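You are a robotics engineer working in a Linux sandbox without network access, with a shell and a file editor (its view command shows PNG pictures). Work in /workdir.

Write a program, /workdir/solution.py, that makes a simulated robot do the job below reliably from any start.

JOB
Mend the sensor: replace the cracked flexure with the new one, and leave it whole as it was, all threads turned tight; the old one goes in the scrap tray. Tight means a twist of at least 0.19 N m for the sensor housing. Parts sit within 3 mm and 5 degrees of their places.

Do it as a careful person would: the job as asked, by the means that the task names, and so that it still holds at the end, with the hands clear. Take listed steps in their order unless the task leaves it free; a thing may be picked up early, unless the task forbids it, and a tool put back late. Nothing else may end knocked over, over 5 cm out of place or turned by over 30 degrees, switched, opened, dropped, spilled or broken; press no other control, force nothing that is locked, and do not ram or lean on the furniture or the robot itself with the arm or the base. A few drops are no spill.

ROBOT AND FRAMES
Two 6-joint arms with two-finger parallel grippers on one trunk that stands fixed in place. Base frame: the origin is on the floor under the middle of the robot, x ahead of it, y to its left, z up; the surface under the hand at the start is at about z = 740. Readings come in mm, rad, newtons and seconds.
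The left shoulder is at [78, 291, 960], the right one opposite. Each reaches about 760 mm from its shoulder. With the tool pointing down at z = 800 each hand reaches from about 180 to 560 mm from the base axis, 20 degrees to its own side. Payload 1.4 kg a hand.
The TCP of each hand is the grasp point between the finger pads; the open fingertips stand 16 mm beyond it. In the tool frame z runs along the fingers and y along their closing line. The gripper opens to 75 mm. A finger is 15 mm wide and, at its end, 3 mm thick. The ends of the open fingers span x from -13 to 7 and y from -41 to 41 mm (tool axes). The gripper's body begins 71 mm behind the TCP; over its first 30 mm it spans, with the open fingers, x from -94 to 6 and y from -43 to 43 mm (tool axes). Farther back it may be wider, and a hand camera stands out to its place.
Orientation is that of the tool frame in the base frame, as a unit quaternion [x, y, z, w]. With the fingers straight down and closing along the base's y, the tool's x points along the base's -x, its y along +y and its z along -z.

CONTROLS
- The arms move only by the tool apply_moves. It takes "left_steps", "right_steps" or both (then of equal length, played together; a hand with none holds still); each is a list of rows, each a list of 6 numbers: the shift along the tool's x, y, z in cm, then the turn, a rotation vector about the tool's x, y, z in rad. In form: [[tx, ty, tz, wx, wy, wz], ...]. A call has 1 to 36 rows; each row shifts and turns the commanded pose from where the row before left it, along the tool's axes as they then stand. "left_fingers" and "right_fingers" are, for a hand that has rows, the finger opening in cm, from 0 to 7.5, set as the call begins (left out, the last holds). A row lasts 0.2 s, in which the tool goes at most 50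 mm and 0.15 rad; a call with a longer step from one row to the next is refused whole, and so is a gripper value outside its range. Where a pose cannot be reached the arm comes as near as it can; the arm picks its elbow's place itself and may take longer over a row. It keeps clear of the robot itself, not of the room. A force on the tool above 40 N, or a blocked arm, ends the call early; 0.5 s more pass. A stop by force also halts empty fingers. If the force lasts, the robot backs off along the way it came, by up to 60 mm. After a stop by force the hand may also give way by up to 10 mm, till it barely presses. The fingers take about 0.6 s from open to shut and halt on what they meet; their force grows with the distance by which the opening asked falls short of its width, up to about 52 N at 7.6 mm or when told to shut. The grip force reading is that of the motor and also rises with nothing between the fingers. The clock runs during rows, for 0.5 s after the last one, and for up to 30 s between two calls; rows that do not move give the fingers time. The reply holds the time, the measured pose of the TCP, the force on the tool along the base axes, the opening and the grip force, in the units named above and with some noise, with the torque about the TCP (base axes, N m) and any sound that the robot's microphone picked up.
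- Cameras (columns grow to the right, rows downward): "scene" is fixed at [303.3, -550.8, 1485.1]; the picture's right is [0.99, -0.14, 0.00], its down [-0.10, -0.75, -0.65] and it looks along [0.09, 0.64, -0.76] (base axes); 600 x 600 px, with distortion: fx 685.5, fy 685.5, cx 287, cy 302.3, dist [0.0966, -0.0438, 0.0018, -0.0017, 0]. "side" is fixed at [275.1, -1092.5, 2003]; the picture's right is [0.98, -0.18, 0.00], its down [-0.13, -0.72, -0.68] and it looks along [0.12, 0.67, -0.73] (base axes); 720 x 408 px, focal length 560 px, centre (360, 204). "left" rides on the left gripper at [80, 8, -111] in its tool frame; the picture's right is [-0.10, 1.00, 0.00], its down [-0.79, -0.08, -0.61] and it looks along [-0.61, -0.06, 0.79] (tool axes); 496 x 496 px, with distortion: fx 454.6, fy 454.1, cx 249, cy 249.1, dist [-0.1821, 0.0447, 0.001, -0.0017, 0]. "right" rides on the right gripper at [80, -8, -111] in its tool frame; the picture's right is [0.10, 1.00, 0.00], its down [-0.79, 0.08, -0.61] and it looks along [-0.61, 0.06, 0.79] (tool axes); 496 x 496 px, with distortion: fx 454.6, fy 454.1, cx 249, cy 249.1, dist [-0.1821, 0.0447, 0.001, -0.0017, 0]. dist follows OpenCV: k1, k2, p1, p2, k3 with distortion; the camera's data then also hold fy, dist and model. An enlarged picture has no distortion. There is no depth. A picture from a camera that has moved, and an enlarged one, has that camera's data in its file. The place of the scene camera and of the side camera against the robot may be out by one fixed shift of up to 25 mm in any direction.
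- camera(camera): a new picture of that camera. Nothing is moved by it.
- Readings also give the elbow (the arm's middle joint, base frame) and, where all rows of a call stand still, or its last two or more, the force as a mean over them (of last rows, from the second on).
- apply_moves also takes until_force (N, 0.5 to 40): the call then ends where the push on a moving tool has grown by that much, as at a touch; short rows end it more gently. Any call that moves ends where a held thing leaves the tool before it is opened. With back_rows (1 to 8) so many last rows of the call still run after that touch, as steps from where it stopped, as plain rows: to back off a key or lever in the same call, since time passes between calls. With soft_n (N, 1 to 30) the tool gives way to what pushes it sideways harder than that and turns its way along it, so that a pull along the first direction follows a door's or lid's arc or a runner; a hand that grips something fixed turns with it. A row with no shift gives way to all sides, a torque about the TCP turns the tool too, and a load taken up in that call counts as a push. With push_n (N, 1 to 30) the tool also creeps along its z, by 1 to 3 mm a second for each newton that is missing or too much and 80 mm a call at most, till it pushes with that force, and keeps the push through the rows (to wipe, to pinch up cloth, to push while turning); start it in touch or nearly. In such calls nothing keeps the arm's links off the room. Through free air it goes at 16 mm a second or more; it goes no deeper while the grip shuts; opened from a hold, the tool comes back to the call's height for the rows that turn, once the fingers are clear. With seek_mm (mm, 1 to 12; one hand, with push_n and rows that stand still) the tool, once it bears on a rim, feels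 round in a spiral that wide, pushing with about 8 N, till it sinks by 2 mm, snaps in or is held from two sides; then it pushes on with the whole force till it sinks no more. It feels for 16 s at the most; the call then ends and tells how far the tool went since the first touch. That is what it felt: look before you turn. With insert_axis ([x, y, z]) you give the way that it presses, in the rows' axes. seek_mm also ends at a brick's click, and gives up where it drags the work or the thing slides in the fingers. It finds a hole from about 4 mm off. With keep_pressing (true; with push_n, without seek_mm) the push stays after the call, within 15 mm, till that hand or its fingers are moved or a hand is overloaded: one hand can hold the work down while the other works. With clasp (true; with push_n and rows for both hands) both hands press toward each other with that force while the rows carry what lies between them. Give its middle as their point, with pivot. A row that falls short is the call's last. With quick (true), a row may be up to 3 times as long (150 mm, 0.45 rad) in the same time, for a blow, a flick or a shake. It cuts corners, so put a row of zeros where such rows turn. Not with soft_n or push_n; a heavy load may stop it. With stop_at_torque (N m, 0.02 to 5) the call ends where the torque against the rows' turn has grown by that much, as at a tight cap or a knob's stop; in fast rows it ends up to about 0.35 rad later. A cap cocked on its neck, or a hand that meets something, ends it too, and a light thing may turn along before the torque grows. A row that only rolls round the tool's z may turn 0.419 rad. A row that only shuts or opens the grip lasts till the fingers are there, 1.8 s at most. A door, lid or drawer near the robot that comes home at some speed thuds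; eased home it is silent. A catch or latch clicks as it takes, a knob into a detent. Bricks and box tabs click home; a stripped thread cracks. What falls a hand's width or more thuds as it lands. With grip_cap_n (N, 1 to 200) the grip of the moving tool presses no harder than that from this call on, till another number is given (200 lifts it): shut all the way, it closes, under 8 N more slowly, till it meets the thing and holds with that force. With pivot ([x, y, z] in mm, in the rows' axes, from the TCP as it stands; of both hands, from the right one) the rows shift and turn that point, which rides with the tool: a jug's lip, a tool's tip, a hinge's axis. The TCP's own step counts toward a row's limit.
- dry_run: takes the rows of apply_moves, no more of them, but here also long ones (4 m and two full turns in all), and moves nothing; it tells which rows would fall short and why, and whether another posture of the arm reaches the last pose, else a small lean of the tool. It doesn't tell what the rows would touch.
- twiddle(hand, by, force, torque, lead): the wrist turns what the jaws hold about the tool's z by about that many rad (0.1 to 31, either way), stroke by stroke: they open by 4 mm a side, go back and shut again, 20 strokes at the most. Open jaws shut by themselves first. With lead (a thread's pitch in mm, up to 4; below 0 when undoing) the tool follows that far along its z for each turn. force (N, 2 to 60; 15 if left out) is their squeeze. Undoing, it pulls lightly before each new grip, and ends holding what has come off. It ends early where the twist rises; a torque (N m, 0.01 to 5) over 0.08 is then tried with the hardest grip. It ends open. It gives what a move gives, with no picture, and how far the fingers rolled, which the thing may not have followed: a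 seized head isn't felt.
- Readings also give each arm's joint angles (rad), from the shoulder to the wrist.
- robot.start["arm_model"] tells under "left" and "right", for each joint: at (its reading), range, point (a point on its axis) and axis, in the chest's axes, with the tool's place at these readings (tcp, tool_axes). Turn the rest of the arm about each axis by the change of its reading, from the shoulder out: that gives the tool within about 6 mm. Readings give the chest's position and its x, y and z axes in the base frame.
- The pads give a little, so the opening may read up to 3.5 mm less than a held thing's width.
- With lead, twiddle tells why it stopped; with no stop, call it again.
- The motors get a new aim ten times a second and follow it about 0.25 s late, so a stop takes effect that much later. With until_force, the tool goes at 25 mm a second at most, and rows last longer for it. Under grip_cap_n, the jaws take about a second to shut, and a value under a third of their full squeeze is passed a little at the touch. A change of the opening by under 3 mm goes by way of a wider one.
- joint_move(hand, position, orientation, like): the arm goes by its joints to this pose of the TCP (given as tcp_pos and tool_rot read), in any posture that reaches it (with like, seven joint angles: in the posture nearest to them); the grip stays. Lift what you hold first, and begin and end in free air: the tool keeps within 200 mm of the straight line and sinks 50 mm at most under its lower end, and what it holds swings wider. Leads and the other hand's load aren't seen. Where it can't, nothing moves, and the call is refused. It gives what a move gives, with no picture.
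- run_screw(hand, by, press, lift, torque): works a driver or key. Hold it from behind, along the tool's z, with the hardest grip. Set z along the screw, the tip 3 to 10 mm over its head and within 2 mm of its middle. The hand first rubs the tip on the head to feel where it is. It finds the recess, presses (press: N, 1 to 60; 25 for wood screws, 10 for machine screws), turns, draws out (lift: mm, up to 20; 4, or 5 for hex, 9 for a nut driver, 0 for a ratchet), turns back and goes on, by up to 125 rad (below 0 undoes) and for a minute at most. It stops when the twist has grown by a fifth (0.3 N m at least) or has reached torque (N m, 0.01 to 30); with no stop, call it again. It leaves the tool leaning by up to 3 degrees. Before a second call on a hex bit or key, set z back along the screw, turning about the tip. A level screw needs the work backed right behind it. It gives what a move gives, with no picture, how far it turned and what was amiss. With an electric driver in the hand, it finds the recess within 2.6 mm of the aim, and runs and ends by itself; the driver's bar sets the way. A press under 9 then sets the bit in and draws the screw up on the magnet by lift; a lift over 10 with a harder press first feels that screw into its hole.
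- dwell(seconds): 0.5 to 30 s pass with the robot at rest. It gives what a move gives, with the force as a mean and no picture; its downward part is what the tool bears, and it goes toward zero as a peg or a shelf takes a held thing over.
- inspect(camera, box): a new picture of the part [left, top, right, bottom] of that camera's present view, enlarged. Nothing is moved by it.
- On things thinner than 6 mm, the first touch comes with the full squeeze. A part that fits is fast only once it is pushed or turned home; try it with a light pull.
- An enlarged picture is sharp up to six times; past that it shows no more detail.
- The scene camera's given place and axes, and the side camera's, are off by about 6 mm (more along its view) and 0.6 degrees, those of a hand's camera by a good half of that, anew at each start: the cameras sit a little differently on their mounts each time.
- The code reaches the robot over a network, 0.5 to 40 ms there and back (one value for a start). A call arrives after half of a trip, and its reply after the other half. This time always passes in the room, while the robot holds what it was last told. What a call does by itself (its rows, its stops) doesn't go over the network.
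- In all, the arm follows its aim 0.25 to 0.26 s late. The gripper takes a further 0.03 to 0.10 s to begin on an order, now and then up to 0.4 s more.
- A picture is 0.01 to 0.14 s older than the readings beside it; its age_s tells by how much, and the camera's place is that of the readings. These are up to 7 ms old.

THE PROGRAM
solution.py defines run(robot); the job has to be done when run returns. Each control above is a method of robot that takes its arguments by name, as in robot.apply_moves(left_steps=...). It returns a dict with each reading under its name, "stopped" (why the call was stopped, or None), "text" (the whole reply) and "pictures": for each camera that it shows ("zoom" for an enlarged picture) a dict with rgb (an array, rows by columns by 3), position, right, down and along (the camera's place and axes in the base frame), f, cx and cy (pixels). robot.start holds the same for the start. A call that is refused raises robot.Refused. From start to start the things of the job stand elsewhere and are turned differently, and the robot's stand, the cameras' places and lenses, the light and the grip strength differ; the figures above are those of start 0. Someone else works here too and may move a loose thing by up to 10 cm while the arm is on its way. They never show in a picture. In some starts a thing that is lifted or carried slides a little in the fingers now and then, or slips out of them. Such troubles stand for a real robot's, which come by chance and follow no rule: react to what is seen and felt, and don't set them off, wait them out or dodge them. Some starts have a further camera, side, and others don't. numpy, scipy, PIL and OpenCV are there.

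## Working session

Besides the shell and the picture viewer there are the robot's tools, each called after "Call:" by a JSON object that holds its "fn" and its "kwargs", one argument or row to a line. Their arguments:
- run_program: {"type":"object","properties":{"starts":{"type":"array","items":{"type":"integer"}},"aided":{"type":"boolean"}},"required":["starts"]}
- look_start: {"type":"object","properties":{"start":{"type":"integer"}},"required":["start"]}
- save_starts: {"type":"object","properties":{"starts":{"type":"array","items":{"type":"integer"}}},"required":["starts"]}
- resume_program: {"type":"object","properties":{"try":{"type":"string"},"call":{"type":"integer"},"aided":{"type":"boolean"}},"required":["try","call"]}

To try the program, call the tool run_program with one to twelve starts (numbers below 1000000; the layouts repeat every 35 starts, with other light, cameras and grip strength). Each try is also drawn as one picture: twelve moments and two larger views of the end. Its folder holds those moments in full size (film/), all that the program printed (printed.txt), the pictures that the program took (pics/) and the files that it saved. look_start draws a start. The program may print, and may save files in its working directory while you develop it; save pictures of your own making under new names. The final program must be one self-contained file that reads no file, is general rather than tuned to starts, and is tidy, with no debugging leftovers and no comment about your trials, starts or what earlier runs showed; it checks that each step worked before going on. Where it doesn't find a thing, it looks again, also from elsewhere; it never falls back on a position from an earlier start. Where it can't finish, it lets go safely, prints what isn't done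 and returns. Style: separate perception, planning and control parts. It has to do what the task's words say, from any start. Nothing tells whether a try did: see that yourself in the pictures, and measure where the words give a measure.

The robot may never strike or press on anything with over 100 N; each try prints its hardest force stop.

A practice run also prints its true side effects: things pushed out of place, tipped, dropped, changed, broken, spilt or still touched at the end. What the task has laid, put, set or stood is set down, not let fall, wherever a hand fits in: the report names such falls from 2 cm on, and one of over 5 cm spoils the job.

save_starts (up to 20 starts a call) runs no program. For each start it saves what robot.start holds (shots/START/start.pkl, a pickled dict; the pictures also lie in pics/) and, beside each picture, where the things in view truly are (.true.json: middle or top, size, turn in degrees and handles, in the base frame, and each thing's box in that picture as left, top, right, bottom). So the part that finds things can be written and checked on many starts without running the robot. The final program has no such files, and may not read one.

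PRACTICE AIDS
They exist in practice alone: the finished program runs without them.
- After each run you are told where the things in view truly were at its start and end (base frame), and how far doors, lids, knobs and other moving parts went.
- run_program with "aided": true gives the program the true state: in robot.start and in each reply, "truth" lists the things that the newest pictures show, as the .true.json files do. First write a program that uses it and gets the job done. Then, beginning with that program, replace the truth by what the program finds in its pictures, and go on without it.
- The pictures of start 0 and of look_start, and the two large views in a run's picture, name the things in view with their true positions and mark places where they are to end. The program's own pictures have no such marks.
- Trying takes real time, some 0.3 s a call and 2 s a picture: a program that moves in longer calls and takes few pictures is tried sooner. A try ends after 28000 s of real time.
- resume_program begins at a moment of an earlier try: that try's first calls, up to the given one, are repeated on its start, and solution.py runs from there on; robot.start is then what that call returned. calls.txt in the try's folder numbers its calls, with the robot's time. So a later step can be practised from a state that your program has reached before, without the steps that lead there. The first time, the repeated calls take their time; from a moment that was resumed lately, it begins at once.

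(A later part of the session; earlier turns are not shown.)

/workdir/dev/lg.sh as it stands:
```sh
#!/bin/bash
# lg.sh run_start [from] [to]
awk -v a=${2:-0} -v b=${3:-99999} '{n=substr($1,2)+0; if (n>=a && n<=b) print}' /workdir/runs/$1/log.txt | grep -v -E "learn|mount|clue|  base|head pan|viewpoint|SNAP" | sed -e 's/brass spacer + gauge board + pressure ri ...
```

Call:
{"fn": "run_program", "kwargs": {
  "starts": [100,101,102,103,104,105,106,107,108,109,110,111]
}}

```text
start 100: the program ran to its end; ended at 544 s after 300 calls; force stops 0; side effects: none; picture: runs/035_start100/film.png
truly, at the start (base frame, mm): new flexure middle [444.0, -101.0, 746.0], turned 14.0 degrees; stylus middle [475.0, 140.0, 821.0], turned -90.0 degrees; sensor housing middle [475.0, 140.0, 793.0], turned -90.0 degrees; scrap tray top [520.0, 308.0, 744.0], turned -79.0 degrees; spacer middle [410.0, -265.0, 761.0], turned -90.0 degrees; knurled nut middle [355.0, -265.0, 754.0], turned -90.0 degrees; lens cap middle [485.0, -262.0, 752.0], turned -90.0 degrees; grey projector board middle [440.0, -220.0, 748.0], turned -90.0 degrees; marker ball middle [300.0, -240.0, 761.0], turned -90.0 degrees; diffuser ring middle [392.0, -182.0, 751.0], turned -90.0 degrees; ring light middle [480.0, -182.0, 752.0], turned -90.0 degrees; pattern projector middle [310.0, -175.0, 771.0], turned -90.0 degrees; long lens middle [565.0, -260.0, 774.0], turned -90.0 degrees; camera head base middle [425.0, -470.0, 772.0], turned -90.0 degrees; camera middle [565.0, -182.0, 766.0], turned -90.0 degrees; face plate middle [570.0, -470.0, 760.0], turned -90.0 degrees
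truly, at the end (base frame, mm): new flexure middle [475.0, 140.0, 778.0], turned 90.0 degrees; stylus middle [475.0, 140.0, 821.0], turned -119.0 degrees; sensor housing middle [475.0, 140.0, 793.0], turned -43.0 degrees; cracked flexure middle [522.0, 309.0, 750.0], turned -119.0 degrees; scrap tray top [520.0, 308.0, 744.0], turned -79.0 degrees; marker ball middle [300.0, -240.0, 761.0], turned -90.0 degrees; knurled nut middle [355.0, -265.0, 754.0], turned -90.0 degrees; spacer middle [410.0, -265.0, 761.0], turned -90.0 degrees; pattern projector middle [310.0, -175.0, 771.0], turned -90.0 degrees; diffuser ring middle [392.0, -182.0, 751.0], turned -90.0 degrees; lens cap middle [485.0, -262.0, 752.0], turned -90.0 degrees; grey projector board middle [440.0, -220.0, 748.0], turned -90.0 degrees; ring light middle [480.0, -182.0, 752.0], turned -90.0 degrees; long lens middle [565.0, -260.0, 774.0], turned -90.0 degrees; camera head base middle [425.0, -470.0, 772.0], turned -90.0 degrees; scrap tray middle [520.0, 308.0, 752.0], turned -79.0 degrees
Trying again: the fingers met something on the way to the new flexure.
The sensor is mended and the cracked flexure lies in the scrap tray.

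start 101: the program ran to its end; ended at 541 s after 300 calls; force stops 0; side effects: none; picture: runs/035_start101/film.png
truly, at the start (base frame, mm): new flexure middle [418.0, -181.0, 752.0], turned -19.0 degrees; stylus middle [375.0, -10.0, 821.0], turned -90.0 degrees; sensor housing middle [375.0, -10.0, 793.0], turned -90.0 degrees; scrap tray top [459.0, 147.0, 744.0], turned -81.0 degrees; green spares board middle [391.0, -149.0, 758.0], turned -60.0 degrees; scrap tray middle [459.0, 147.0, 752.0], turned -81.0 degrees; pattern projector middle [210.0, -325.0, 771.0], turned -90.0 degrees; diffuser ring middle [292.0, -332.0, 751.0], turned -90.0 degrees; ring light middle [380.0, -332.0, 752.0], turned -90.0 degrees; marker ball middle [200.0, -390.0, 761.0], turned -90.0 degrees; grey projector board middle [340.0, -370.0, 748.0], turned -90.0 degrees; camera middle [465.0, -332.0, 766.0], turned -90.0 degrees; force sensor leaflet middle [663.0, 76.0, 873.0], turned -95.0 degrees
truly, at the end (base frame, mm): new flexure middle [375.0, -9.0, 778.0], turned 90.0 degrees; stylus middle [376.0, -10.0, 821.0], turned -91.0 degrees; sensor housing middle [375.0, -10.0, 793.0], turned 28.0 degrees; cracked flexure middle [458.0, 146.0, 750.0], turned -51.0 degrees; scrap tray top [459.0, 148.0, 744.0], turned -81.0 degrees; diffuser ring middle [292.0, -332.0, 751.0], turned -90.0 degrees; ring light middle [380.0, -332.0, 752.0], turned -90.0 degrees; pattern projector middle [210.0, -325.0, 771.0], turned -90.0 degrees; spacer middle [310.0, -415.0, 761.0], turned -90.0 degrees; grey projector board middle [340.0, -370.0, 748.0], turned -90.0 degrees; camera middle [465.0, -332.0, 766.0], turned -90.0 degrees; long lens middle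 [465.0, -410.0, 774.0], turned -90.0 degrees; lens cap middle [385.0, -412.0, 752.0], turned -90.0 degrees; knurled nut middle [255.0, -415.0, 754.0], turned -90.0 degrees; marker ball middle [200.0, -390.0, 761.0], turned -90.0 degrees; green spares board middle [391.0, -149.0, 758.0], turned -60.0 degrees
The sensor is mended and the cracked flexure lies in the scrap tray.

start 102: the program ran to its end; ended at 505 s after 275 calls; force stops 0; side effects: none; picture: runs/035_start102/film.png
truly, at the start (base frame, mm): new flexure middle [302.0, -15.0, 746.0], turned 178.0 degrees; stylus middle [425.0, 40.0, 821.0], turned -90.0 degrees; sensor housing middle [425.0, 40.0, 793.0], turned -90.0 degrees; scrap tray top [440.0, 219.0, 744.0], turned -108.0 degrees; scrap tray middle [440.0, 219.0, 752.0], turned -108.0 degrees; green spares board middle [385.0, -125.0, 758.0], turned -90.0 degrees; pattern projector middle [260.0, -275.0, 771.0], turned -90.0 degrees; diffuser ring middle [342.0, -282.0, 751.0], turned -90.0 degrees; marker ball middle [250.0, -340.0, 761.0], turned -90.0 degrees; ring light middle [430.0, -282.0, 752.0], turned -90.0 degrees; grey projector board middle [390.0, -320.0, 748.0], turned -90.0 degrees; knurled nut middle [305.0, -365.0, 754.0], turned -90.0 degrees; spacer middle [360.0, -365.0, 761.0], turned -90.0 degrees; camera middle [515.0, -282.0, 766.0], turned -90.0 degrees; lens cap middle [435.0, -362.0, 752.0], turned -90.0 degrees
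truly, at the end (base frame, mm): new flexure middle [425.0, 40.0, 778.0], turned -91.0 degrees; stylus middle [425.0, 40.0, 822.0], turned -90.0 degrees; sensor housing middle [425.0, 40.0, 793.0], turned -71.0 degrees; cracked flexure middle [442.0, 219.0, 750.0], turned -38.0 degrees; scrap tray top [440.0, 219.0, 744.0], turned -108.0 degrees; pattern projector middle [260.0, -275.0, 771.0], turned -90.0 degrees; spacer middle [360.0, -365.0, 761.0], turned -90.0 degrees; marker ball middle [250.0, -340.0, 761.0], turned -90.0 degrees; diffuser ring middle [342.0, -282.0, 751.0], turned -90.0 degrees; knurled nut middle [305.0, -365.0, 754.0], turned -90.0 degrees; grey projector board middle [390.0, -320.0, 748.0], turned -90.0 degrees; ring light middle [430.0, -282.0, 752.0], turned -90.0 degrees; lens cap middle [435.0, -362.0, 752.0], turned -90.0 degrees; scrap tray middle [440.0, 219.0, 752.0], turned -108.0 degrees; long lens middle [515.0, -360.0, 774.0], turned -90.0 degrees; camera middle [515.0, -282.0, 766.0], turned -90.0 degrees
The sensor is mended and the cracked flexure lies in the scrap tray.

start 103: the program ran to its end; ended at 515 s after 285 calls; force stops 0; side effects: none; picture: runs/035_start103/film.png
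truly, at the start (base frame, mm): new flexure middle [226.0, -25.0, 746.0], turned 19.0 degrees; stylus middle [375.0, 40.0, 821.0], turned -90.0 degrees; sensor housing middle [375.0, 40.0, 793.0], turned -90.0 degrees; scrap tray top [324.0, 220.0, 744.0], turned -73.0 degrees; ring light middle [380.0, -282.0, 752.0], turned -90.0 degrees; camera middle [465.0, -282.0, 766.0], turned -90.0 degrees; long lens middle [465.0, -360.0, 774.0], turned -90.0 degrees; lens cap middle [385.0, -362.0, 752.0], turned -90.0 degrees; grey projector board middle [340.0, -320.0, 748.0], turned -90.0 degrees; spacer middle [310.0, -365.0, 761.0], turned -90.0 degrees; diffuser ring middle [292.0, -282.0, 751.0], turned -90.0 degrees; knurled nut middle [255.0, -365.0, 754.0], turned -90.0 degrees; pattern projector middle [210.0, -275.0, 771.0], turned -90.0 degrees; green spares board middle [335.0, -125.0, 758.0], turned -90.0 degrees; marker ball middle [200.0, -340.0, 761.0], turned -90.0 degrees; scrap tray middle [324.0, 220.0, 752.0], turned -73.0 degrees
truly, at the end (base frame, mm): new flexure middle [375.0, 40.0, 778.0], turned 90.0 degrees; stylus middle [375.0, 39.0, 822.0], turned -130.0 degrees; sensor housing middle [375.0, 40.0, 793.0], turned 67.0 degrees; cracked flexure middle [323.0, 224.0, 750.0], turned 108.0 degrees; scrap tray top [324.0, 220.0, 744.0], turned -73.0 degrees; spacer middle [310.0, -365.0, 761.0], turned -90.0 degrees; diffuser ring middle [292.0, -282.0, 751.0], turned -90.0 degrees; ring light middle [380.0, -282.0, 752.0], turned -90.0 degrees; long lens middle [465.0, -360.0, 774.0], turned -90.0 degrees; lens cap middle [385.0, -362.0, 752.0], turned -90.0 degrees; pattern projector middle [210.0, -275.0, 771.0], turned -90.0 degrees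; grey projector board middle [340.0, -320.0, 748.0], turned -90.0 degrees; knurled nut middle [255.0, -365.0, 754.0], turned -90.0 degrees; marker ball middle [200.0, -340.0, 761.0], turned -90.0 degrees; camera middle [465.0, -282.0, 766.0], turned -90.0 degrees; scrap tray middle [324.0, 220.0, 752.0], turned -73.0 degrees
The sensor is mended and the cracked flexure lies in the scrap tray.

start 104: the program ran to its end; ended at 554 s after 305 calls; force stops 0; side effects: none; picture: runs/035_start104/film.png
truly, at the start (base frame, mm): new flexure middle [453.0, -187.0, 752.0], turned 39.0 degrees; stylus middle [425.0, -10.0, 821.0], turned -90.0 degrees; sensor housing middle [425.0, -10.0, 793.0], turned -90.0 degrees; scrap tray top [445.0, 186.0, 744.0], turned -74.0 degrees; green spares board middle [374.0, -201.0, 758.0], turned -93.0 degrees; pattern projector middle [260.0, -325.0, 771.0], turned -90.0 degrees; diffuser ring middle [342.0, -332.0, 751.0], turned -90.0 degrees; scrap tray middle [445.0, 186.0, 752.0], turned -74.0 degrees; ring light middle [430.0, -332.0, 752.0], turned -90.0 degrees; grey projector board middle [390.0, -370.0, 748.0], turned -90.0 degrees; camera middle [515.0, -332.0, 766.0], turned -90.0 degrees; long lens middle [515.0, -410.0, 774.0], turned -90.0 degrees
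truly, at the end (base frame, mm): new flexure middle [425.0, -10.0, 778.0], turned 90.0 degrees; stylus middle [425.0, -10.0, 821.0], turned -80.0 degrees; sensor housing middle [425.0, -10.0, 793.0], turned -4.0 degrees; cracked flexure middle [447.0, 189.0, 750.0], turned -114.0 degrees; scrap tray top [445.0, 186.0, 744.0], turned -74.0 degrees; pattern projector middle [260.0, -325.0, 771.0], turned -90.0 degrees; diffuser ring middle [342.0, -332.0, 751.0], turned -90.0 degrees; ring light middle [430.0, -332.0, 752.0], turned -90.0 degrees; grey projector board middle [390.0, -370.0, 748.0], turned -90.0 degrees; green spares board middle [374.0, -201.0, 758.0], turned -93.0 degrees; camera middle [515.0, -332.0, 766.0], turned -90.0 degrees; long lens middle [515.0, -410.0, 774.0], turned -90.0 degrees; scrap tray middle [445.0, 186.0, 752.0], turned -74.0 degrees
The sensor is mended and the cracked flexure lies in the scrap tray.

start 105: the program ran to its end; ended at 520 s after 293 calls; force stops 0; side effects: none; picture: runs/035_start105/film.png
truly, at the start (base frame, mm): new flexure middle [312.0, -195.0, 746.0], turned 34.0 degrees; stylus middle [375.0, 40.0, 821.0], turned -90.0 degrees; sensor housing middle [375.0, 40.0, 793.0], turned -90.0 degrees; scrap tray top [381.0, 227.0, 744.0], turned -113.0 degrees; green spares board middle [335.0, -125.0, 758.0], turned -90.0 degrees; scrap tray middle [381.0, 227.0, 752.0], turned -113.0 degrees; pattern projector middle [210.0, -275.0, 771.0], turned -90.0 degrees; diffuser ring middle [292.0, -282.0, 751.0], turned -90.0 degrees; ring light middle [380.0, -282.0, 752.0], turned -90.0 degrees; marker ball middle [200.0, -340.0, 761.0], turned -90.0 degrees; grey projector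 board middle [340.0, -320.0, 748.0], turned -90.0 degrees; knurled nut middle [255.0, -365.0, 754.0], turned -90.0 degrees; spacer middle [310.0, -365.0, 761.0], turned -90.0 degrees; camera middle [465.0, -282.0, 766.0], turned -90.0 degrees; lens cap middle [385.0, -362.0, 752.0], turned -90.0 degrees; long lens middle [465.0, -360.0, 774.0], turned -90.0 degrees
truly, at the end (base frame, mm): new flexure middle [375.0, 40.0, 778.0], turned 90.0 degrees; stylus middle [375.0, 39.0, 822.0], turned -110.0 degrees; sensor housing middle [375.0, 40.0, 793.0], turned 70.0 degrees; cracked flexure middle [384.0, 226.0, 750.0], turned -73.0 degrees; scrap tray top [381.0, 227.0, 744.0], turned -113.0 degrees; spacer middle [310.0, -365.0, 761.0], turned -90.0 degrees; diffuser ring middle [292.0, -282.0, 751.0], turned -90.0 degrees; ring light middle [380.0, -282.0, 752.0], turned -90.0 degrees; pattern projector middle [210.0, -275.0, 771.0], turned -90.0 degrees; long lens middle [465.0, -360.0, 774.0], turned -90.0 degrees; lens cap middle [385.0, -362.0, 752.0], turned -90.0 degrees; knurled nut middle [255.0, -365.0, 754.0], turned -90.0 degrees; grey projector board middle [340.0, -320.0, 748.0], turned -90.0 degrees; marker ball middle [200.0, -340.0, 761.0], turned -90.0 degrees; camera middle [465.0, -282.0, 766.0], turned -90.0 degrees; scrap tray middle [381.0, 227.0, 752.0], turned -113.0 degrees
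The sensor is mended and the cracked flexure lies in the scrap tray.

start 106: the program ran to its end; ended at 552 s after 297 calls; force stops 0; side effects: none; picture: runs/035_start106/film.png
truly, at the start (base frame, mm): new flexure middle [222.0, -186.0, 752.0], turned -80.0 degrees; stylus middle [375.0, -10.0, 821.0], turned -90.0 degrees; sensor housing middle [375.0, -10.0, 793.0], turned -90.0 degrees; scrap tray top [429.0, 149.0, 744.0], turned -119.0 degrees; green spares board middle [289.0, -198.0, 758.0], turned -89.0 degrees; scrap tray middle [429.0, 149.0, 752.0], turned -119.0 degrees; pattern projector middle [210.0, -325.0, 771.0], turned -90.0 degrees; diffuser ring middle [292.0, -332.0, 751.0], turned -90.0 degrees; ring light middle [380.0, -332.0, 752.0], turned -90.0 degrees; marker ball middle [200.0, -390.0, 761.0], turned -90.0 degrees; grey projector board middle [340.0, -370.0, 748.0], turned -90.0 degrees; camera middle [465.0, -332.0, 766.0], turned -90.0 degrees; spacer middle [310.0, -415.0, 761.0], turned -90.0 degrees; knurled nut middle [255.0, -415.0, 754.0], turned -90.0 degrees; lens cap middle [385.0, -412.0, 752.0], turned -90.0 degrees; long lens middle [465.0, -410.0, 774.0], turned -90.0 degrees
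truly, at the end (base frame, mm): new flexure middle [375.0, -10.0, 778.0], turned 89.0 degrees; gauge board middle [375.0, -10.0, 800.0], turned -90.0 degrees; stylus middle [376.0, -10.0, 821.0], turned -90.0 degrees; sensor housing middle [375.0, -10.0, 793.0], turned -57.0 degrees; cracked flexure middle [433.0, 147.0, 750.0], turned -80.0 degrees; scrap tray top [429.0, 149.0, 744.0], turned -119.0 degrees; ring light middle [380.0, -332.0, 752.0], turned -90.0 degrees; diffuser ring middle [292.0, -332.0, 751.0], turned -90.0 degrees; spacer middle [310.0, -415.0, 761.0], turned -90.0 degrees; camera middle [465.0, -332.0, 766.0], turned -90.0 degrees; long lens middle [465.0, -410.0, 774.0], turned -90.0 degrees; grey projector board middle [340.0, -370.0, 748.0], turned -90.0 degrees; pattern projector middle [210.0, -325.0, 771.0], turned -90.0 degrees; lens cap middle [385.0, -412.0, 752.0], turned -90.0 degrees; knurled nut middle [255.0, -415.0, 754.0], turned -90.0 degrees; green spares board middle [289.0, -198.0, 758.0], turned -89.0 degrees
The sensor is mended and the cracked flexure lies in the scrap tray.

start 107: the program ran to its end; ended at 578 s after 332 calls; force stops 0; side effects: none; picture: runs/035_start107/film.png
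truly, at the start (base frame, mm): new flexure middle [340.0, -44.0, 746.0], turned -123.0 degrees; stylus middle [475.0, -10.0, 821.0], turned -90.0 degrees; sensor housing middle [475.0, -10.0, 793.0], turned -90.0 degrees; scrap tray top [538.0, 127.0, 744.0], turned -119.0 degrees; green spares board middle [435.0, -175.0, 758.0], turned -90.0 degrees; pattern projector middle [310.0, -325.0, 771.0], turned -90.0 degrees; scrap tray middle [538.0, 127.0, 752.0], turned -119.0 degrees; diffuser ring middle [392.0, -332.0, 751.0], turned -90.0 degrees; marker ball middle [300.0, -390.0, 761.0], turned -90.0 degrees; ring light middle [480.0, -332.0, 752.0], turned -90.0 degrees; knurled nut middle [355.0, -415.0, 754.0], turned -90.0 degrees; grey projector board middle [440.0, -370.0, 748.0], turned -90.0 degrees; spacer middle [410.0, -415.0, 761.0], turned -90.0 degrees
truly, at the end (base frame, mm): new flexure middle [475.0, -10.0, 778.0], turned -89.0 degrees; gauge board middle [475.0, -10.0, 800.0], turned -91.0 degrees; pressure ring middle [475.0, -10.0, 811.0], turned -90.0 degrees; stylus middle [476.0, -10.0, 822.0], turned -90.0 degrees; sensor housing middle [475.0, -10.0, 793.0], turned -151.0 degrees; scrap tray top [542.0, 130.0, 744.0], turned -119.0 degrees; pattern projector middle [310.0, -325.0, 771.0], turned -90.0 degrees; marker ball middle [300.0, -390.0, 761.0], turned -90.0 degrees; diffuser ring middle [392.0, -332.0, 751.0], turned -90.0 degrees; knurled nut middle [355.0, -415.0, 754.0], turned -90.0 degrees; spacer middle [410.0, -415.0, 761.0], turned -90.0 degrees; grey projector board middle [440.0, -370.0, 748.0], turned -90.0 degrees; ring light middle [480.0, -332.0, 752.0], turned -90.0 degrees; green spares board middle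 [435.0, -175.0, 758.0], turned -90.0 degrees; lens cap middle [485.0, -412.0, 752.0], turned -90.0 degrees; camera middle [565.0, -332.0, 766.0], turned -90.0 degrees
The sensor is mended and the cracked flexure lies in the scrap tray.

start 108: the program ran to its end; ended at 533 s after 306 calls; force stops 0; side effects: none; picture: runs/035_start108/film.png
truly, at the start (base frame, mm): new flexure middle [254.0, 36.0, 746.0], turned 126.0 degrees; stylus middle [375.0, 40.0, 821.0], turned -90.0 degrees; sensor housing middle [375.0, 40.0, 793.0], turned -90.0 degrees; scrap tray top [434.0, 246.0, 744.0], turned -82.0 degrees; ring light middle [380.0, -282.0, 752.0], turned -90.0 degrees; camera middle [465.0, -282.0, 766.0], turned -90.0 degrees; long lens middle [465.0, -360.0, 774.0], turned -90.0 degrees; lens cap middle [385.0, -362.0, 752.0], turned -90.0 degrees; grey projector board middle [340.0, -320.0, 748.0], turned -90.0 degrees; spacer middle [310.0, -365.0, 761.0], turned -90.0 degrees; diffuser ring middle [292.0, -282.0, 751.0], turned -90.0 degrees; knurled nut middle [255.0, -365.0, 754.0], turned -90.0 degrees; pattern projector middle [210.0, -275.0, 771.0], turned -90.0 degrees; green spares board middle [335.0, -125.0, 758.0], turned -90.0 degrees; marker ball middle [200.0, -340.0, 761.0], turned -90.0 degrees; face plate middle [470.0, -570.0, 760.0], turned -90.0 degrees
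truly, at the end (base frame, mm): new flexure middle [375.0, 40.0, 778.0], turned 90.0 degrees; stylus middle [375.0, 39.0, 822.0], turned -79.0 degrees; sensor housing middle [375.0, 40.0, 793.0], turned -83.0 degrees; cracked flexure middle [437.0, 248.0, 750.0], turned -51.0 degrees; scrap tray top [434.0, 246.0, 744.0], turned -82.0 degrees; spacer middle [310.0, -365.0, 761.0], turned -90.0 degrees; diffuser ring middle [292.0, -282.0, 751.0], turned -90.0 degrees; ring light middle [380.0, -282.0, 752.0], turned -90.0 degrees; long lens middle [465.0, -360.0, 774.0], turned -90.0 degrees; pattern projector middle [210.0, -275.0, 771.0], turned -90.0 degrees; lens cap middle [385.0, -362.0, 752.0], turned -90.0 degrees; grey projector board middle [340.0, -320.0, 748.0], turned -90.0 degrees; knurled nut middle [255.0, -365.0, 754.0], turned -90.0 degrees; marker ball middle [200.0, -340.0, 761.0], turned -90.0 degrees; camera middle [465.0, -282.0, 766.0], turned -90.0 degrees; scrap tray middle [434.0, 246.0, 752.0], turned -82.0 degrees
Trying again: the right hand has no way to where it should go.
The sensor is mended and the cracked flexure lies in the scrap tray.

start 109: the program ran to its end; ended at 542 s after 304 calls; force stops 0; side effects: none; picture: runs/035_start109/film.png
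truly, at the start (base frame, mm): new flexure middle [284.0, 106.0, 746.0], turned -111.0 degrees; stylus middle [425.0, 140.0, 821.0], turned -90.0 degrees; sensor housing middle [425.0, 140.0, 793.0], turned -90.0 degrees; scrap tray top [418.0, 351.0, 744.0], turned -96.0 degrees; spacer middle [360.0, -265.0, 761.0], turned -90.0 degrees; lens cap middle [435.0, -262.0, 752.0], turned -90.0 degrees; grey projector board middle [390.0, -220.0, 748.0], turned -90.0 degrees; long lens middle [515.0, -260.0, 774.0], turned -90.0 degrees; knurled nut middle [305.0, -265.0, 754.0], turned -90.0 degrees; ring light middle [430.0, -182.0, 752.0], turned -90.0 degrees; diffuser ring middle [342.0, -182.0, 751.0], turned -90.0 degrees; marker ball middle [250.0, -240.0, 761.0], turned -90.0 degrees; camera middle [515.0, -182.0, 766.0], turned -90.0 degrees; camera head base middle [375.0, -470.0, 772.0], turned -90.0 degrees; pattern projector middle [260.0, -175.0, 771.0], turned -90.0 degrees; face plate middle [520.0, -470.0, 760.0], turned -90.0 degrees
truly, at the end (base frame, mm): new flexure middle [425.0, 140.0, 778.0], turned -91.0 degrees; stylus middle [426.0, 140.0, 821.0], turned -109.0 degrees; sensor housing middle [425.0, 140.0, 793.0], turned 88.0 degrees; cracked flexure middle [421.0, 351.0, 750.0], turned -67.0 degrees; scrap tray top [418.0, 351.0, 744.0], turned -96.0 degrees; spacer middle [360.0, -265.0, 761.0], turned -90.0 degrees; knurled nut middle [305.0, -265.0, 754.0], turned -90.0 degrees; marker ball middle [250.0, -240.0, 761.0], turned -90.0 degrees; pattern projector middle [260.0, -175.0, 771.0], turned -90.0 degrees; lens cap middle [435.0, -262.0, 752.0], turned -90.0 degrees; scrap tray middle [418.0, 351.0, 752.0], turned -96.0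 degrees; diffuser ring middle [342.0, -182.0, 751.0], turned -90.0 degrees; grey projector board middle [390.0, -220.0, 748.0], turned -90.0 degrees; long lens middle [515.0, -260.0, 774.0], turned -90.0 degrees; ring light middle [430.0, -182.0, 752.0], turned -90.0 degrees; camera middle [515.0, -182.0, 766.0], turned -90.0 degrees
The sensor is mended and the cracked flexure lies in the scrap tray.

start 110: the program ran to its end; ended at 1133 s after 690 calls; force stops 0; side effects: none; picture: runs/035_start110/film.png
truly, at the start (base frame, mm): new flexure middle [322.0, 188.0, 746.0], turned 129.0 degrees; stylus middle [375.0, 40.0, 821.0], turned -90.0 degrees; sensor housing middle [375.0, 40.0, 793.0], turned -90.0 degrees; scrap tray top [441.0, 195.0, 744.0], turned -82.0 degrees; green spares board middle [335.0, -125.0, 758.0], turned -90.0 degrees; scrap tray middle [441.0, 195.0, 752.0], turned -82.0 degrees; pattern projector middle [210.0, -275.0, 771.0], turned -90.0 degrees; diffuser ring middle [292.0, -282.0, 751.0], turned -90.0 degrees; ring light middle [380.0, -282.0, 752.0], turned -90.0 degrees; marker ball middle [200.0, -340.0, 761.0], turned -90.0 degrees; grey projector board middle [340.0, -320.0, 748.0], turned -90.0 degrees; camera middle [465.0, -282.0, 766.0], turned -90.0 degrees; force sensor leaflet middle [653.0, 146.0, 873.0], turned -97.0 degrees; spacer middle [310.0, -365.0, 761.0], turned -90.0 degrees; knurled nut middle [255.0, -365.0, 754.0], turned -90.0 degrees
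truly, at the end (base frame, mm): stylus middle [375.0, 39.0, 821.0], turned -110.0 degrees; sensor housing middle [375.0, 40.0, 793.0], turned 53.0 degrees; cracked flexure middle [444.0, 194.0, 750.0], turned -123.0 degrees; scrap tray top [441.0, 195.0, 744.0], turned -82.0 degrees; spacer middle [310.0, -365.0, 761.0], turned -90.0 degrees; diffuser ring middle [292.0, -282.0, 751.0], turned -90.0 degrees; ring light middle [380.0, -282.0, 752.0], turned -90.0 degrees; pattern projector middle [210.0, -275.0, 771.0], turned -90.0 degrees; lens cap middle [385.0, -362.0, 752.0], turned -90.0 degrees; knurled nut middle [255.0, -365.0, 754.0], turned -90.0 degrees; grey projector board middle [340.0, -320.0, 748.0], turned -90.0 degrees; marker ball middle [200.0, -340.0, 761.0], turned -90.0 degrees; camera middle [465.0, -282.0, 766.0], turned -90.0 degrees; scrap tray middle [441.0, 195.0, 752.0], turned -82.0 degrees; green spares board middle [334.0, -125.0, 758.0], turned -90.0 degrees
Trying again: the brass spacer + gauge board + pressure ring is not seen where it was put.
Trying again: the pressure ring is not seen in the fingers.
Trying again: the brass spacer does not go down into its place.
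Trying again: the brass spacer does not go down into its place.
Trying again: the gauge board does not go down into its place.
Trying again: the gauge board does not go down into its place.
The sensor is mended and the cracked flexure lies in the scrap tray.

start 111: the program ran to its end; ended at 552 s after 303 calls; force stops 0; side effects: none; picture: runs/035_start111/film.png
truly, at the start (base frame, mm): new flexure middle [283.0, -84.0, 746.0], turned 104.0 degrees; stylus middle [425.0, -10.0, 821.0], turned -90.0 degrees; sensor housing middle [425.0, -10.0, 793.0], turned -90.0 degrees; scrap tray top [486.0, 167.0, 744.0], turned -114.0 degrees; green spares board middle [385.0, -175.0, 758.0], turned -90.0 degrees; pattern projector middle [260.0, -325.0, 771.0], turned -90.0 degrees; scrap tray middle [486.0, 167.0, 752.0], turned -114.0 degrees; diffuser ring middle [342.0, -332.0, 751.0], turned -90.0 degrees; ring light middle [430.0, -332.0, 752.0], turned -90.0 degrees; grey projector board middle [390.0, -370.0, 748.0], turned -90.0 degrees; knurled nut middle [305.0, -415.0, 754.0], turned -90.0 degrees; spacer middle [360.0, -415.0, 761.0], turned -90.0 degrees; camera middle [515.0, -332.0, 766.0], turned -90.0 degrees; lens cap middle [435.0, -412.0, 752.0], turned -90.0 degrees; long lens middle [515.0, -410.0, 774.0], turned -90.0 degrees; force sensor leaflet middle [698.0, -59.0, 873.0], turned -95.0 degrees
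truly, at the end (base frame, mm): new flexure middle [425.0, -9.0, 778.0], turned 90.0 degrees; gauge board middle [425.0, -10.0, 800.0], turned -89.0 degrees; stylus middle [426.0, -10.0, 821.0], turned -80.0 degrees; sensor housing middle [425.0, -10.0, 793.0], turned -51.0 degrees; cracked flexure middle [489.0, 166.0, 750.0], turned -74.0 degrees; scrap tray top [486.0, 167.0, 744.0], turned -114.0 degrees; pattern projector middle [260.0, -325.0, 771.0], turned -90.0 degrees; diffuser ring middle [342.0, -332.0, 751.0], turned -90.0 degrees; spacer middle [360.0, -415.0, 761.0], turned -90.0 degrees; knurled nut middle [305.0, -415.0, 754.0], turned -90.0 degrees; ring light middle [430.0, -332.0, 752.0], turned -90.0 degrees; grey projector board middle [390.0, -370.0, 748.0], turned -90.0 degrees; lens cap middle [435.0, -412.0, 752.0], turned -90.0 degrees; green spares board middle [385.0, -175.0, 758.0], turned -90.0 degrees; camera middle [515.0, -332.0, 766.0], turned -90.0 degrees; long lens middle [515.0, -410.0, 774.0], turned -90.0 degrees
The sensor is mended and the cracked flexure lies in the scrap tray.
```

```bash
cd /workdir; cp -r src src_035; W=170 dev/lg.sh 035_start110 0 520 | grep -v -E "stroke|at grasp|^\[[0-9]*\] site" | sed -n '8,140p'
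```

```text
[20] grasp stylus 1.21 left 20.05
[31] hold stylus 0.87 102 [-0.1 -0.21 -0.04 0.09 -0.4 -0.04]
[31] === STEP ['OLD', 'S', 'G', 'C', 'housing'] [('NEW', ([334.2, 187.7, 739.5]))] ['stylus', None]
[34] hold stylus 0.94 110 [ 0.11 -0.02 -0.35 0.06 -0.33 -0.02]
[36] hold stylus 0.96 112 [ 0.22 0.02 -0.35 0.03 -0.22 -0.02]
[41] lowered 0.14 [ 1.77 1.6 0.14 -0.34 -0.24 0.12]
[44] observe stylus 0.96 103 [-2.28 -1.59 1.84 -0.38 -0.65 -0.05] 
[44] === STEP ['OLD', 'S', 'G', 'C', 'housing'] [('NEW', ([334.2, 187.7, 739.5])), ('stylus', ([ 396. , -127.4, 748.5]))] [None, None]
[44] arc 133.72 left 0.20 -2.52 0.98
[84] pull -0.91
[91] pull 10.36
[93] hold housing 0.97 136 [ 1.61 -0.57 -0. 0.7 0.33 -0.07]
[93] === STEP ['OLD', 'S', 'G', 'C'] [('NEW', ([334.2, 187.7, 739.5])), ('stylus', ([ 396. , -127.4, 748.5]))] ['housing', None]
[96] hold housing 0.90 125 [-0.05 0.01 -0.08 -0.14 -0.15 0.01]
[98] lowered -1.06 [ 0.61 0.01 -1.06 -0.19 -0.53 0.18]
[101] observe housing 0.90 173 [-0.29 -0.09 -0.47 0.7 0.92 0.05] 
[101] === STEP ['OLD', 'S', 'G', 'C'] [('NEW', ([334.2, 187.7, 739.5])), ('stylus', ([ 396. , -127.4, 748.5])), ('housing', ([267.6, -11. , 738.5]))] [None, None]
[101] grasp STACK 100.00 None None
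[101] grasp STACK 3.43 left -0.00
[114] hold STACK 0.85 144 [-0.77 0.03 -1.44 -0.02 0.59 -2.04]
[114] === STEP ['OLD'] [('NEW', ([334.2, 187.7, 739.5])), ('stylus', ([ 396. , -127.4, 748.5])), ('housing', ([267.6, -11. , 738.5]))] ['STACK', None]
[117] hold STACK 0.86 163 [-0.27 0.01 0.11 -0.11 -0.63 0.27]
[119] lowered 1.54 [ 1.42 -1.1 1.54 0.13 -0.43 -0.25]
[122] observe STACK 0.76 235 [-0.6 1.83 -0.65 0.88 0.71 -2.22] 
[122] === STEP ['OLD'] [('NEW', ([334.2, 187.7, 739.5])), ('stylus', ([ 396. , -127.4, 748.5])), ('housing', ([267.6, -11. , 738.5])), ('STACK', ([277.8, 105. , 740.9]))]
[122] grasp OLD 0.85 left 11.46
[133] hold OLD 0.94 205 [-0.61 -0.1 -0.35 -0.09 -0.36 0.06]
[133] === STEP [] [('NEW', ([334.2, 187.7, 739.5])), ('stylus', ([ 396. , -127.4, 748.5])), ('housing', ([267.6, -11. , 738.5])), ('STACK', ([277.8, 105. , 740.9]))] ['OL
[136] hold OLD 0.95 209 [-0.18 -0.01 0.25 0.03 -0.2 0.1 ]
[138] lowered 0.41 [ 1.23 -0.49 0.41 0.07 -0.19 -0.46]
[141] observe OLD 0.95 241 [ 0.71 0.66 0.21 -0.69 -0.84 0.64] 
[141] === STEP [] [('NEW', ([334.2, 187.7, 739.5])), ('stylus', ([ 396. , -127.4, 748.5])), ('housing', ([267.6, -11. , 738.5])), ('STACK', ([277.8, 105. , 740.9])), ('OL
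[141] grasp NEW 0.16 left 11.46
[144] observe NEW 0.92 234 [ 0.3 -0.4 0.01 0.39 0.04 0.07] 
[146] observe NEW 0.96 242 [-0.87 -0.25 0.48 0.24 0.16 -0.04] 
[148] observe NEW 0.96 242 [ 0.53 0.31 -0.12 -0.11 -0.16 -0.31] 
[153] hold NEW 0.88 196 [ 0.27 -0.12 -0.07 0.11 -0.3 0.01]
[153] === STEP [] [('stylus', ([ 396. , -127.4, 748.5])), ('housing', ([267.6, -11. , 738.5])), ('STACK', ([277.8, 105. , 740.9])), ('OLD', ([457.9, 196.3, 744.2]))] ['NE
[156] hold NEW 0.93 208 [ 0.28 0.03 -0.54 -0. 0.37 -0.24]
[158] hold NEW 0.96 214 [ 0.04 0.01 -0.08 -0.13 0.06 -0.18]
[163] lowered -0.12 [ 0.54 0.78 -0.12 0.2 -0.05 0.25]
[166] observe NEW 0.89 226 [-0.2 -1.52 -0.06 -0.69 -0.26 -0.26] 
[166] seated NEW [ 0.36 -0.65 -0.18 -0.49 -0.31 -0.02]
[166] === STEP ['NEW'] [('stylus', ([ 396. , -127.4, 748.5])), ('housing', ([267.6, -11. , 738.5])), ('STACK', ([277.8, 105. , 740.9])), ('OLD', ([457.9, 196.3, 744.2]))]
[166] grasp STACK 0.75 left -0.00
[169] observe STACK 0.77 240 [ 0.19 0.27 0.35 -0.95 -0.53 -0.73] 
[171] observe STACK 0.84 239 [ 0.18 0.47 -0.16 0.33 0.03 -0.51] 
[173] observe STACK 0.82 228 [-0.02 0.02 -0.07 -0.14 0.1 -0.16] 
[179] hold STACK 0.84 179 [-1.62 0.04 9.38 -0.15 -0.11 -1.34]
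[179] === STEP ['NEW'] [('stylus', ([ 396. , -127.4, 748.5])), ('housing', ([267.6, -11. , 738.5])), ('OLD', ([457.9, 196.3, 744.2]))] ['STACK', None]
[182] hold STACK 0.84 169 [-0.19 -0.12 0.51 0.38 -0.37 -1.18]
[184] hold STACK 0.88 174 [ 0.02 -0.03 0.02 0.12 0.01 -0.18]
[189] lowered -6.18 [-0.52 -0.43 -6.18 0.11 0.02 -0.16]
[192] observe STACK 1.02 248 [ 0.51 -0.2 -4.93 -0.39 -0.78 0.72] 
[195] observe STACK 0.89 227 [ 0.1 0.37 -4.09 -0.15 0.96 1.01] 
[198] observe STACK 1.00 251 [-0.38 0.17 -3.31 -0.26 0.43 0.31] 
[198] !!! TROUBLE the STACK is not seen where it was put 
[198] === STEP ['NEW'] [('stylus', ([ 396. , -127.4, 748.5])), ('housing', ([267.6, -11. , 738.5])), ('OLD', ([457.9, 196.3, 744.2])), ('C', None), ('G', None), ('S', Non
[204] observe C 0.40 34 [ 4.74 -10.5 -19.08 2.04 1.57 -65.95] 
[207] observe S 0.68 130 [-1.69 2.37 6.37 -6.5 -2.79 1.03] 
[213] observe C 0.68 131 [ 6.14 -0.86 8.5 0.18 -2.9 -8.25] 
[216] observe G 0.59 61 [-9.93 6.3 -8.27 -4.49 -3.75 75.13] 
[216] === STEP ['NEW'] [('stylus', ([ 396. , -127.4, 748.5])), ('housing', ([267.6, -11. , 738.5])), ('OLD', ([457.9, 196.3, 744.2])), ('C', ([376.5, 53.1, 777.3])), ('G'
[216] grasp C 100.00 None None
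[216] grasp C 5.67 left 11.46
[219] observe C 0.66 127 [-2.34 0.7 6.01 0.34 -0.08 -1.23] 
[221] observe C 0.64 123 [ 0.84 -0.83 -4.67 0.07 -0.35 -1.9 ] 
[223] observe C 0.72 137 [ 1.3 0.19 -4.68 0.3 0.58 3.77] 
[229] hold C 0.63 115 [ 2.65 1.44 9.18 0.07 -2.47 -0.08]
[229] === STEP ['NEW'] [('stylus', ([ 396. , -127.4, 748.5])), ('housing', ([267.6, -11. , 738.5])), ('OLD', ([457.9, 196.3, 744.2])), ('G', None), ('S', ([278.6, 105.1, 
[232] hold C 0.14 25 [-0.1 0.02 -0.39 0.09 -0.07 0.6 ]
[232] !!! TROUBLE the C is not seen in the fingers 
[235] hold C 0.15 27 [-0.14 -0.93 -1.58 0.95 5.59 0.17]
[238] lowered 4.85 [0.04 1.8 4.85 0.14 0.34 0.13]
[241] === STEP ['NEW'] [('stylus', ([ 396. , -127.4, 748.5])), ('housing', ([267.6, -11. , 738.5])), ('OLD', ([457.9, 196.3, 744.2])), ('G', None), ('S', ([278.6, 105.1, 
[247] observe G 0.65 139 [-1.63 -0.04 0.44 0.08 -0.11 -0.41] 
[250] observe C 0.94 48 [-1.13 0.33 1.98 -0.38 -0.21 -0.96] 
[250] === STEP ['NEW'] [('stylus', ([ 396. , -127.4, 748.5])), ('housing', ([267.6, -11. , 738.5])), ('OLD', ([457.9, 196.3, 744.2])), ('G', ([520.3, 86.9, 737.5])), ('S'
[250] grasp C 100.00 None None
[250] grasp C 4.78 left 31.51
[253] observe C 0.74 57 [ 0.6 -0.75 -0.02 0.16 -0.84 -1.07] 
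[255] observe C 0.87 74 [ 0.36 1.32 -1.01 -0.15 -0.89 0.33] 
[257] observe C 0.79 86 [0.58 0.97 0.53 0.28 1.27 1.38] 
[262] hold C 0.78 127 [ 0.41 -0.24 -0.3 -0.36 -0.97 -1.22]
[262] === STEP ['NEW'] [('stylus', ([ 396. , -127.4, 748.5])), ('housing', ([267.6, -11. , 738.5])), ('OLD', ([457.9, 196.3, 744.2])), ('G', ([520.3, 86.9, 737.5])), ('S'
[265] hold C 0.80 130 [ 0.43 0.15 -0.58 0.17 0.18 0.04]
[267] lowered 1.63 [ 2.34 -2.61 1.63 -0.35 -0.75 0.03]
[270] observe C 0.77 148 [-0.74 -2.35 0.76 0.18 -0.4 0.32] 
[270] === STEP ['NEW'] [('stylus', ([ 396. , -127.4, 748.5])), ('housing', ([267.6, -11. , 738.5])), ('OLD', ([457.9, 196.3, 744.2])), ('G', ([520.3, 86.9, 737.5])), ('S'
[270] grasp S 0.49 left 20.05
[273] observe S 0.78 151 [ 0.3 0.03 0.38 0.14 -0.5 3.19] 
[275] observe S 0.80 154 [-1.03 -1.11 -0.47 -0.05 0.12 0.24] 
[277] observe S 0.82 156 [ 0.81 0.51 0.22 0.17 -0.34 -1.5 ] 
[281] hold S 0.71 117 [ 0.41 -0.03 -0.22 -0.2 -0.56 -0.13]
[281] === STEP ['NEW'] [('stylus', ([ 396. , -127.4, 748.5])), ('housing', ([267.6, -11. , 738.5])), ('OLD', ([457.9, 196.3, 744.2])), ('G', ([520.3, 86.9, 737.5])), ('C'
[284] hold S 0.65 106 [ 0.06 0.09 -0.3 -0.03 0.01 -0.15]
[286] hold S 0.63 103 [ 0.01 -0.01 -0.01 0.04 -0.01 -0. ]
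[291] lowered 32.00 [-0.29 -0.35 32. -0.09 -0.08 0.07]
[294] hold S 0.67 110 [-0.17 0. 0.07 0.18 -1.33 0.58]
[298] lowered 32.34 [-0.04 -0.39 32.34 -0.04 -0.62 -0.29]
[301] hold S 0.67 110 [-0.15 -0.03 0.03 -0.05 -1.27 -0.12]
[305] lowered 31.86 [-0.64 -0.07 31.86 -0.27 0. -0.09]
[308] hold S 0.66 109 [-0.2 -0.04 -0.07 0.23 -1.08 -0.16]
[313] lowered 31.67 [-1.19 0.36 31.67 -0.06 -0.06 0.04]
[316] hold S 0.68 113 [-0.15 0.01 0.01 -0.03 -1.27 -0.13]
[321] lowered 31.56 [ 0.02 0.52 31.56 0.26 0.15 0.03]
[324] hold S 0.65 108 [-0.22 0.01 -0.09 -0.07 -1.42 -0.26]
[328] lowered 31.86 [ 0.56 0.06 31.86 0.18 0.09 0.31]
[329] !!! TROUBLE the S does not go down into its place 
[332] hold S 0.69 115 [-0.12 0.01 -0.01 -0.05 -1.2 0.01]
[332] === STEP ['NEW'] [('stylus', ([ 396. , -127.4, 748.5])), ('housing', ([267.6, -11. , 738.5])), ('OLD', ([457.9, 196.3, 744.2])), ('G', ([520.3, 86.9, 737.5])), ('C'
[335] hold S 0.71 117 [-0.06 -0. 0.05 -0.21 -0.03 -0.97]
[337] hold S 0.66 108 [-0.02 0.01 0.03 -0.17 -0.03 -0.7 ]
[342] lowered 31.72 [ 0.33 0.3 31.72 -0.13 -0.33 0.02]
[345] hold S 0.72 118 [ 0.02 0.04 -0.34 0.03 -0.42 -0.25]
[349] lowered 32.28 [-0.2 -0.01 32.28 -0.19 0.13 0.13]
[352] hold S 0.70 115 [-0.17 -0.03 0.33 -0.18 -1.02 -0.87]
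[357] lowered 31.77 [-0.3 1. 31.77 0. -0.07 0.04]
[360] hold S 0.72 119 [-0.22 0.01 0.16 -0.09 -1.43 -0.51]
[365] lowered 31.48 [-0.51 0.19 31.48 -0.1 -0.24 0.16]
[368] hold S 0.71 117 [-0.2 0.01 -0.01 -0.11 -1.29 0.22]
[372] lowered 31.88 [ 0.05 -0.25 31.88 0.14 -0.33 -0.21]
[375] hold S 0.73 120 [-0.04 0.03 -0.33 -0.03 -1.14 -0.45]
[379] lowered 31.92 [-0.14 0.05 31.92 0.07 0.02 0.04]
[380] !!! TROUBLE the S does not go down into its place 
[383] hold S 0.73 120 [-0.22 -0.03 0.21 0.08 -1.13 0.35]
[383] === STEP ['NEW'] [('stylus', ([ 396. , -127.4, 748.5])), ('housing', ([267.6, -11. , 738.5])), ('OLD', ([457.9, 196.3, 744.2])), ('G', ([520.3, 86.9, 737.5])), ('C'
[386] hold S 0.75 123 [ 0.1 0.01 -0.26 -0.23 0.22 0.33]
[389] hold S 0.74 122 [-0.06 0. 0.12 -0.34 -0.08 -0.1 ]
[391] lowered 0.76 [-0.32 -0.24 0.76 0.26 -0.13 -0.07]
[394] observe S 0.82 156 [ 0.19 -1.24 0.05 -0.22 -0.35 -0.99] 
[394] === STEP ['NEW'] [('stylus', ([ 396. , -127.4, 748.5])), ('housing', ([267.6, -11. , 738.5])), ('OLD', ([457.9, 196.3, 744.2])), ('G', ([520.3, 86.9, 737.5])), ('C'
[400] observe S 0.86 165 [-0.87 0.43 1.07 -0.22 -1.66 0.49] 
```

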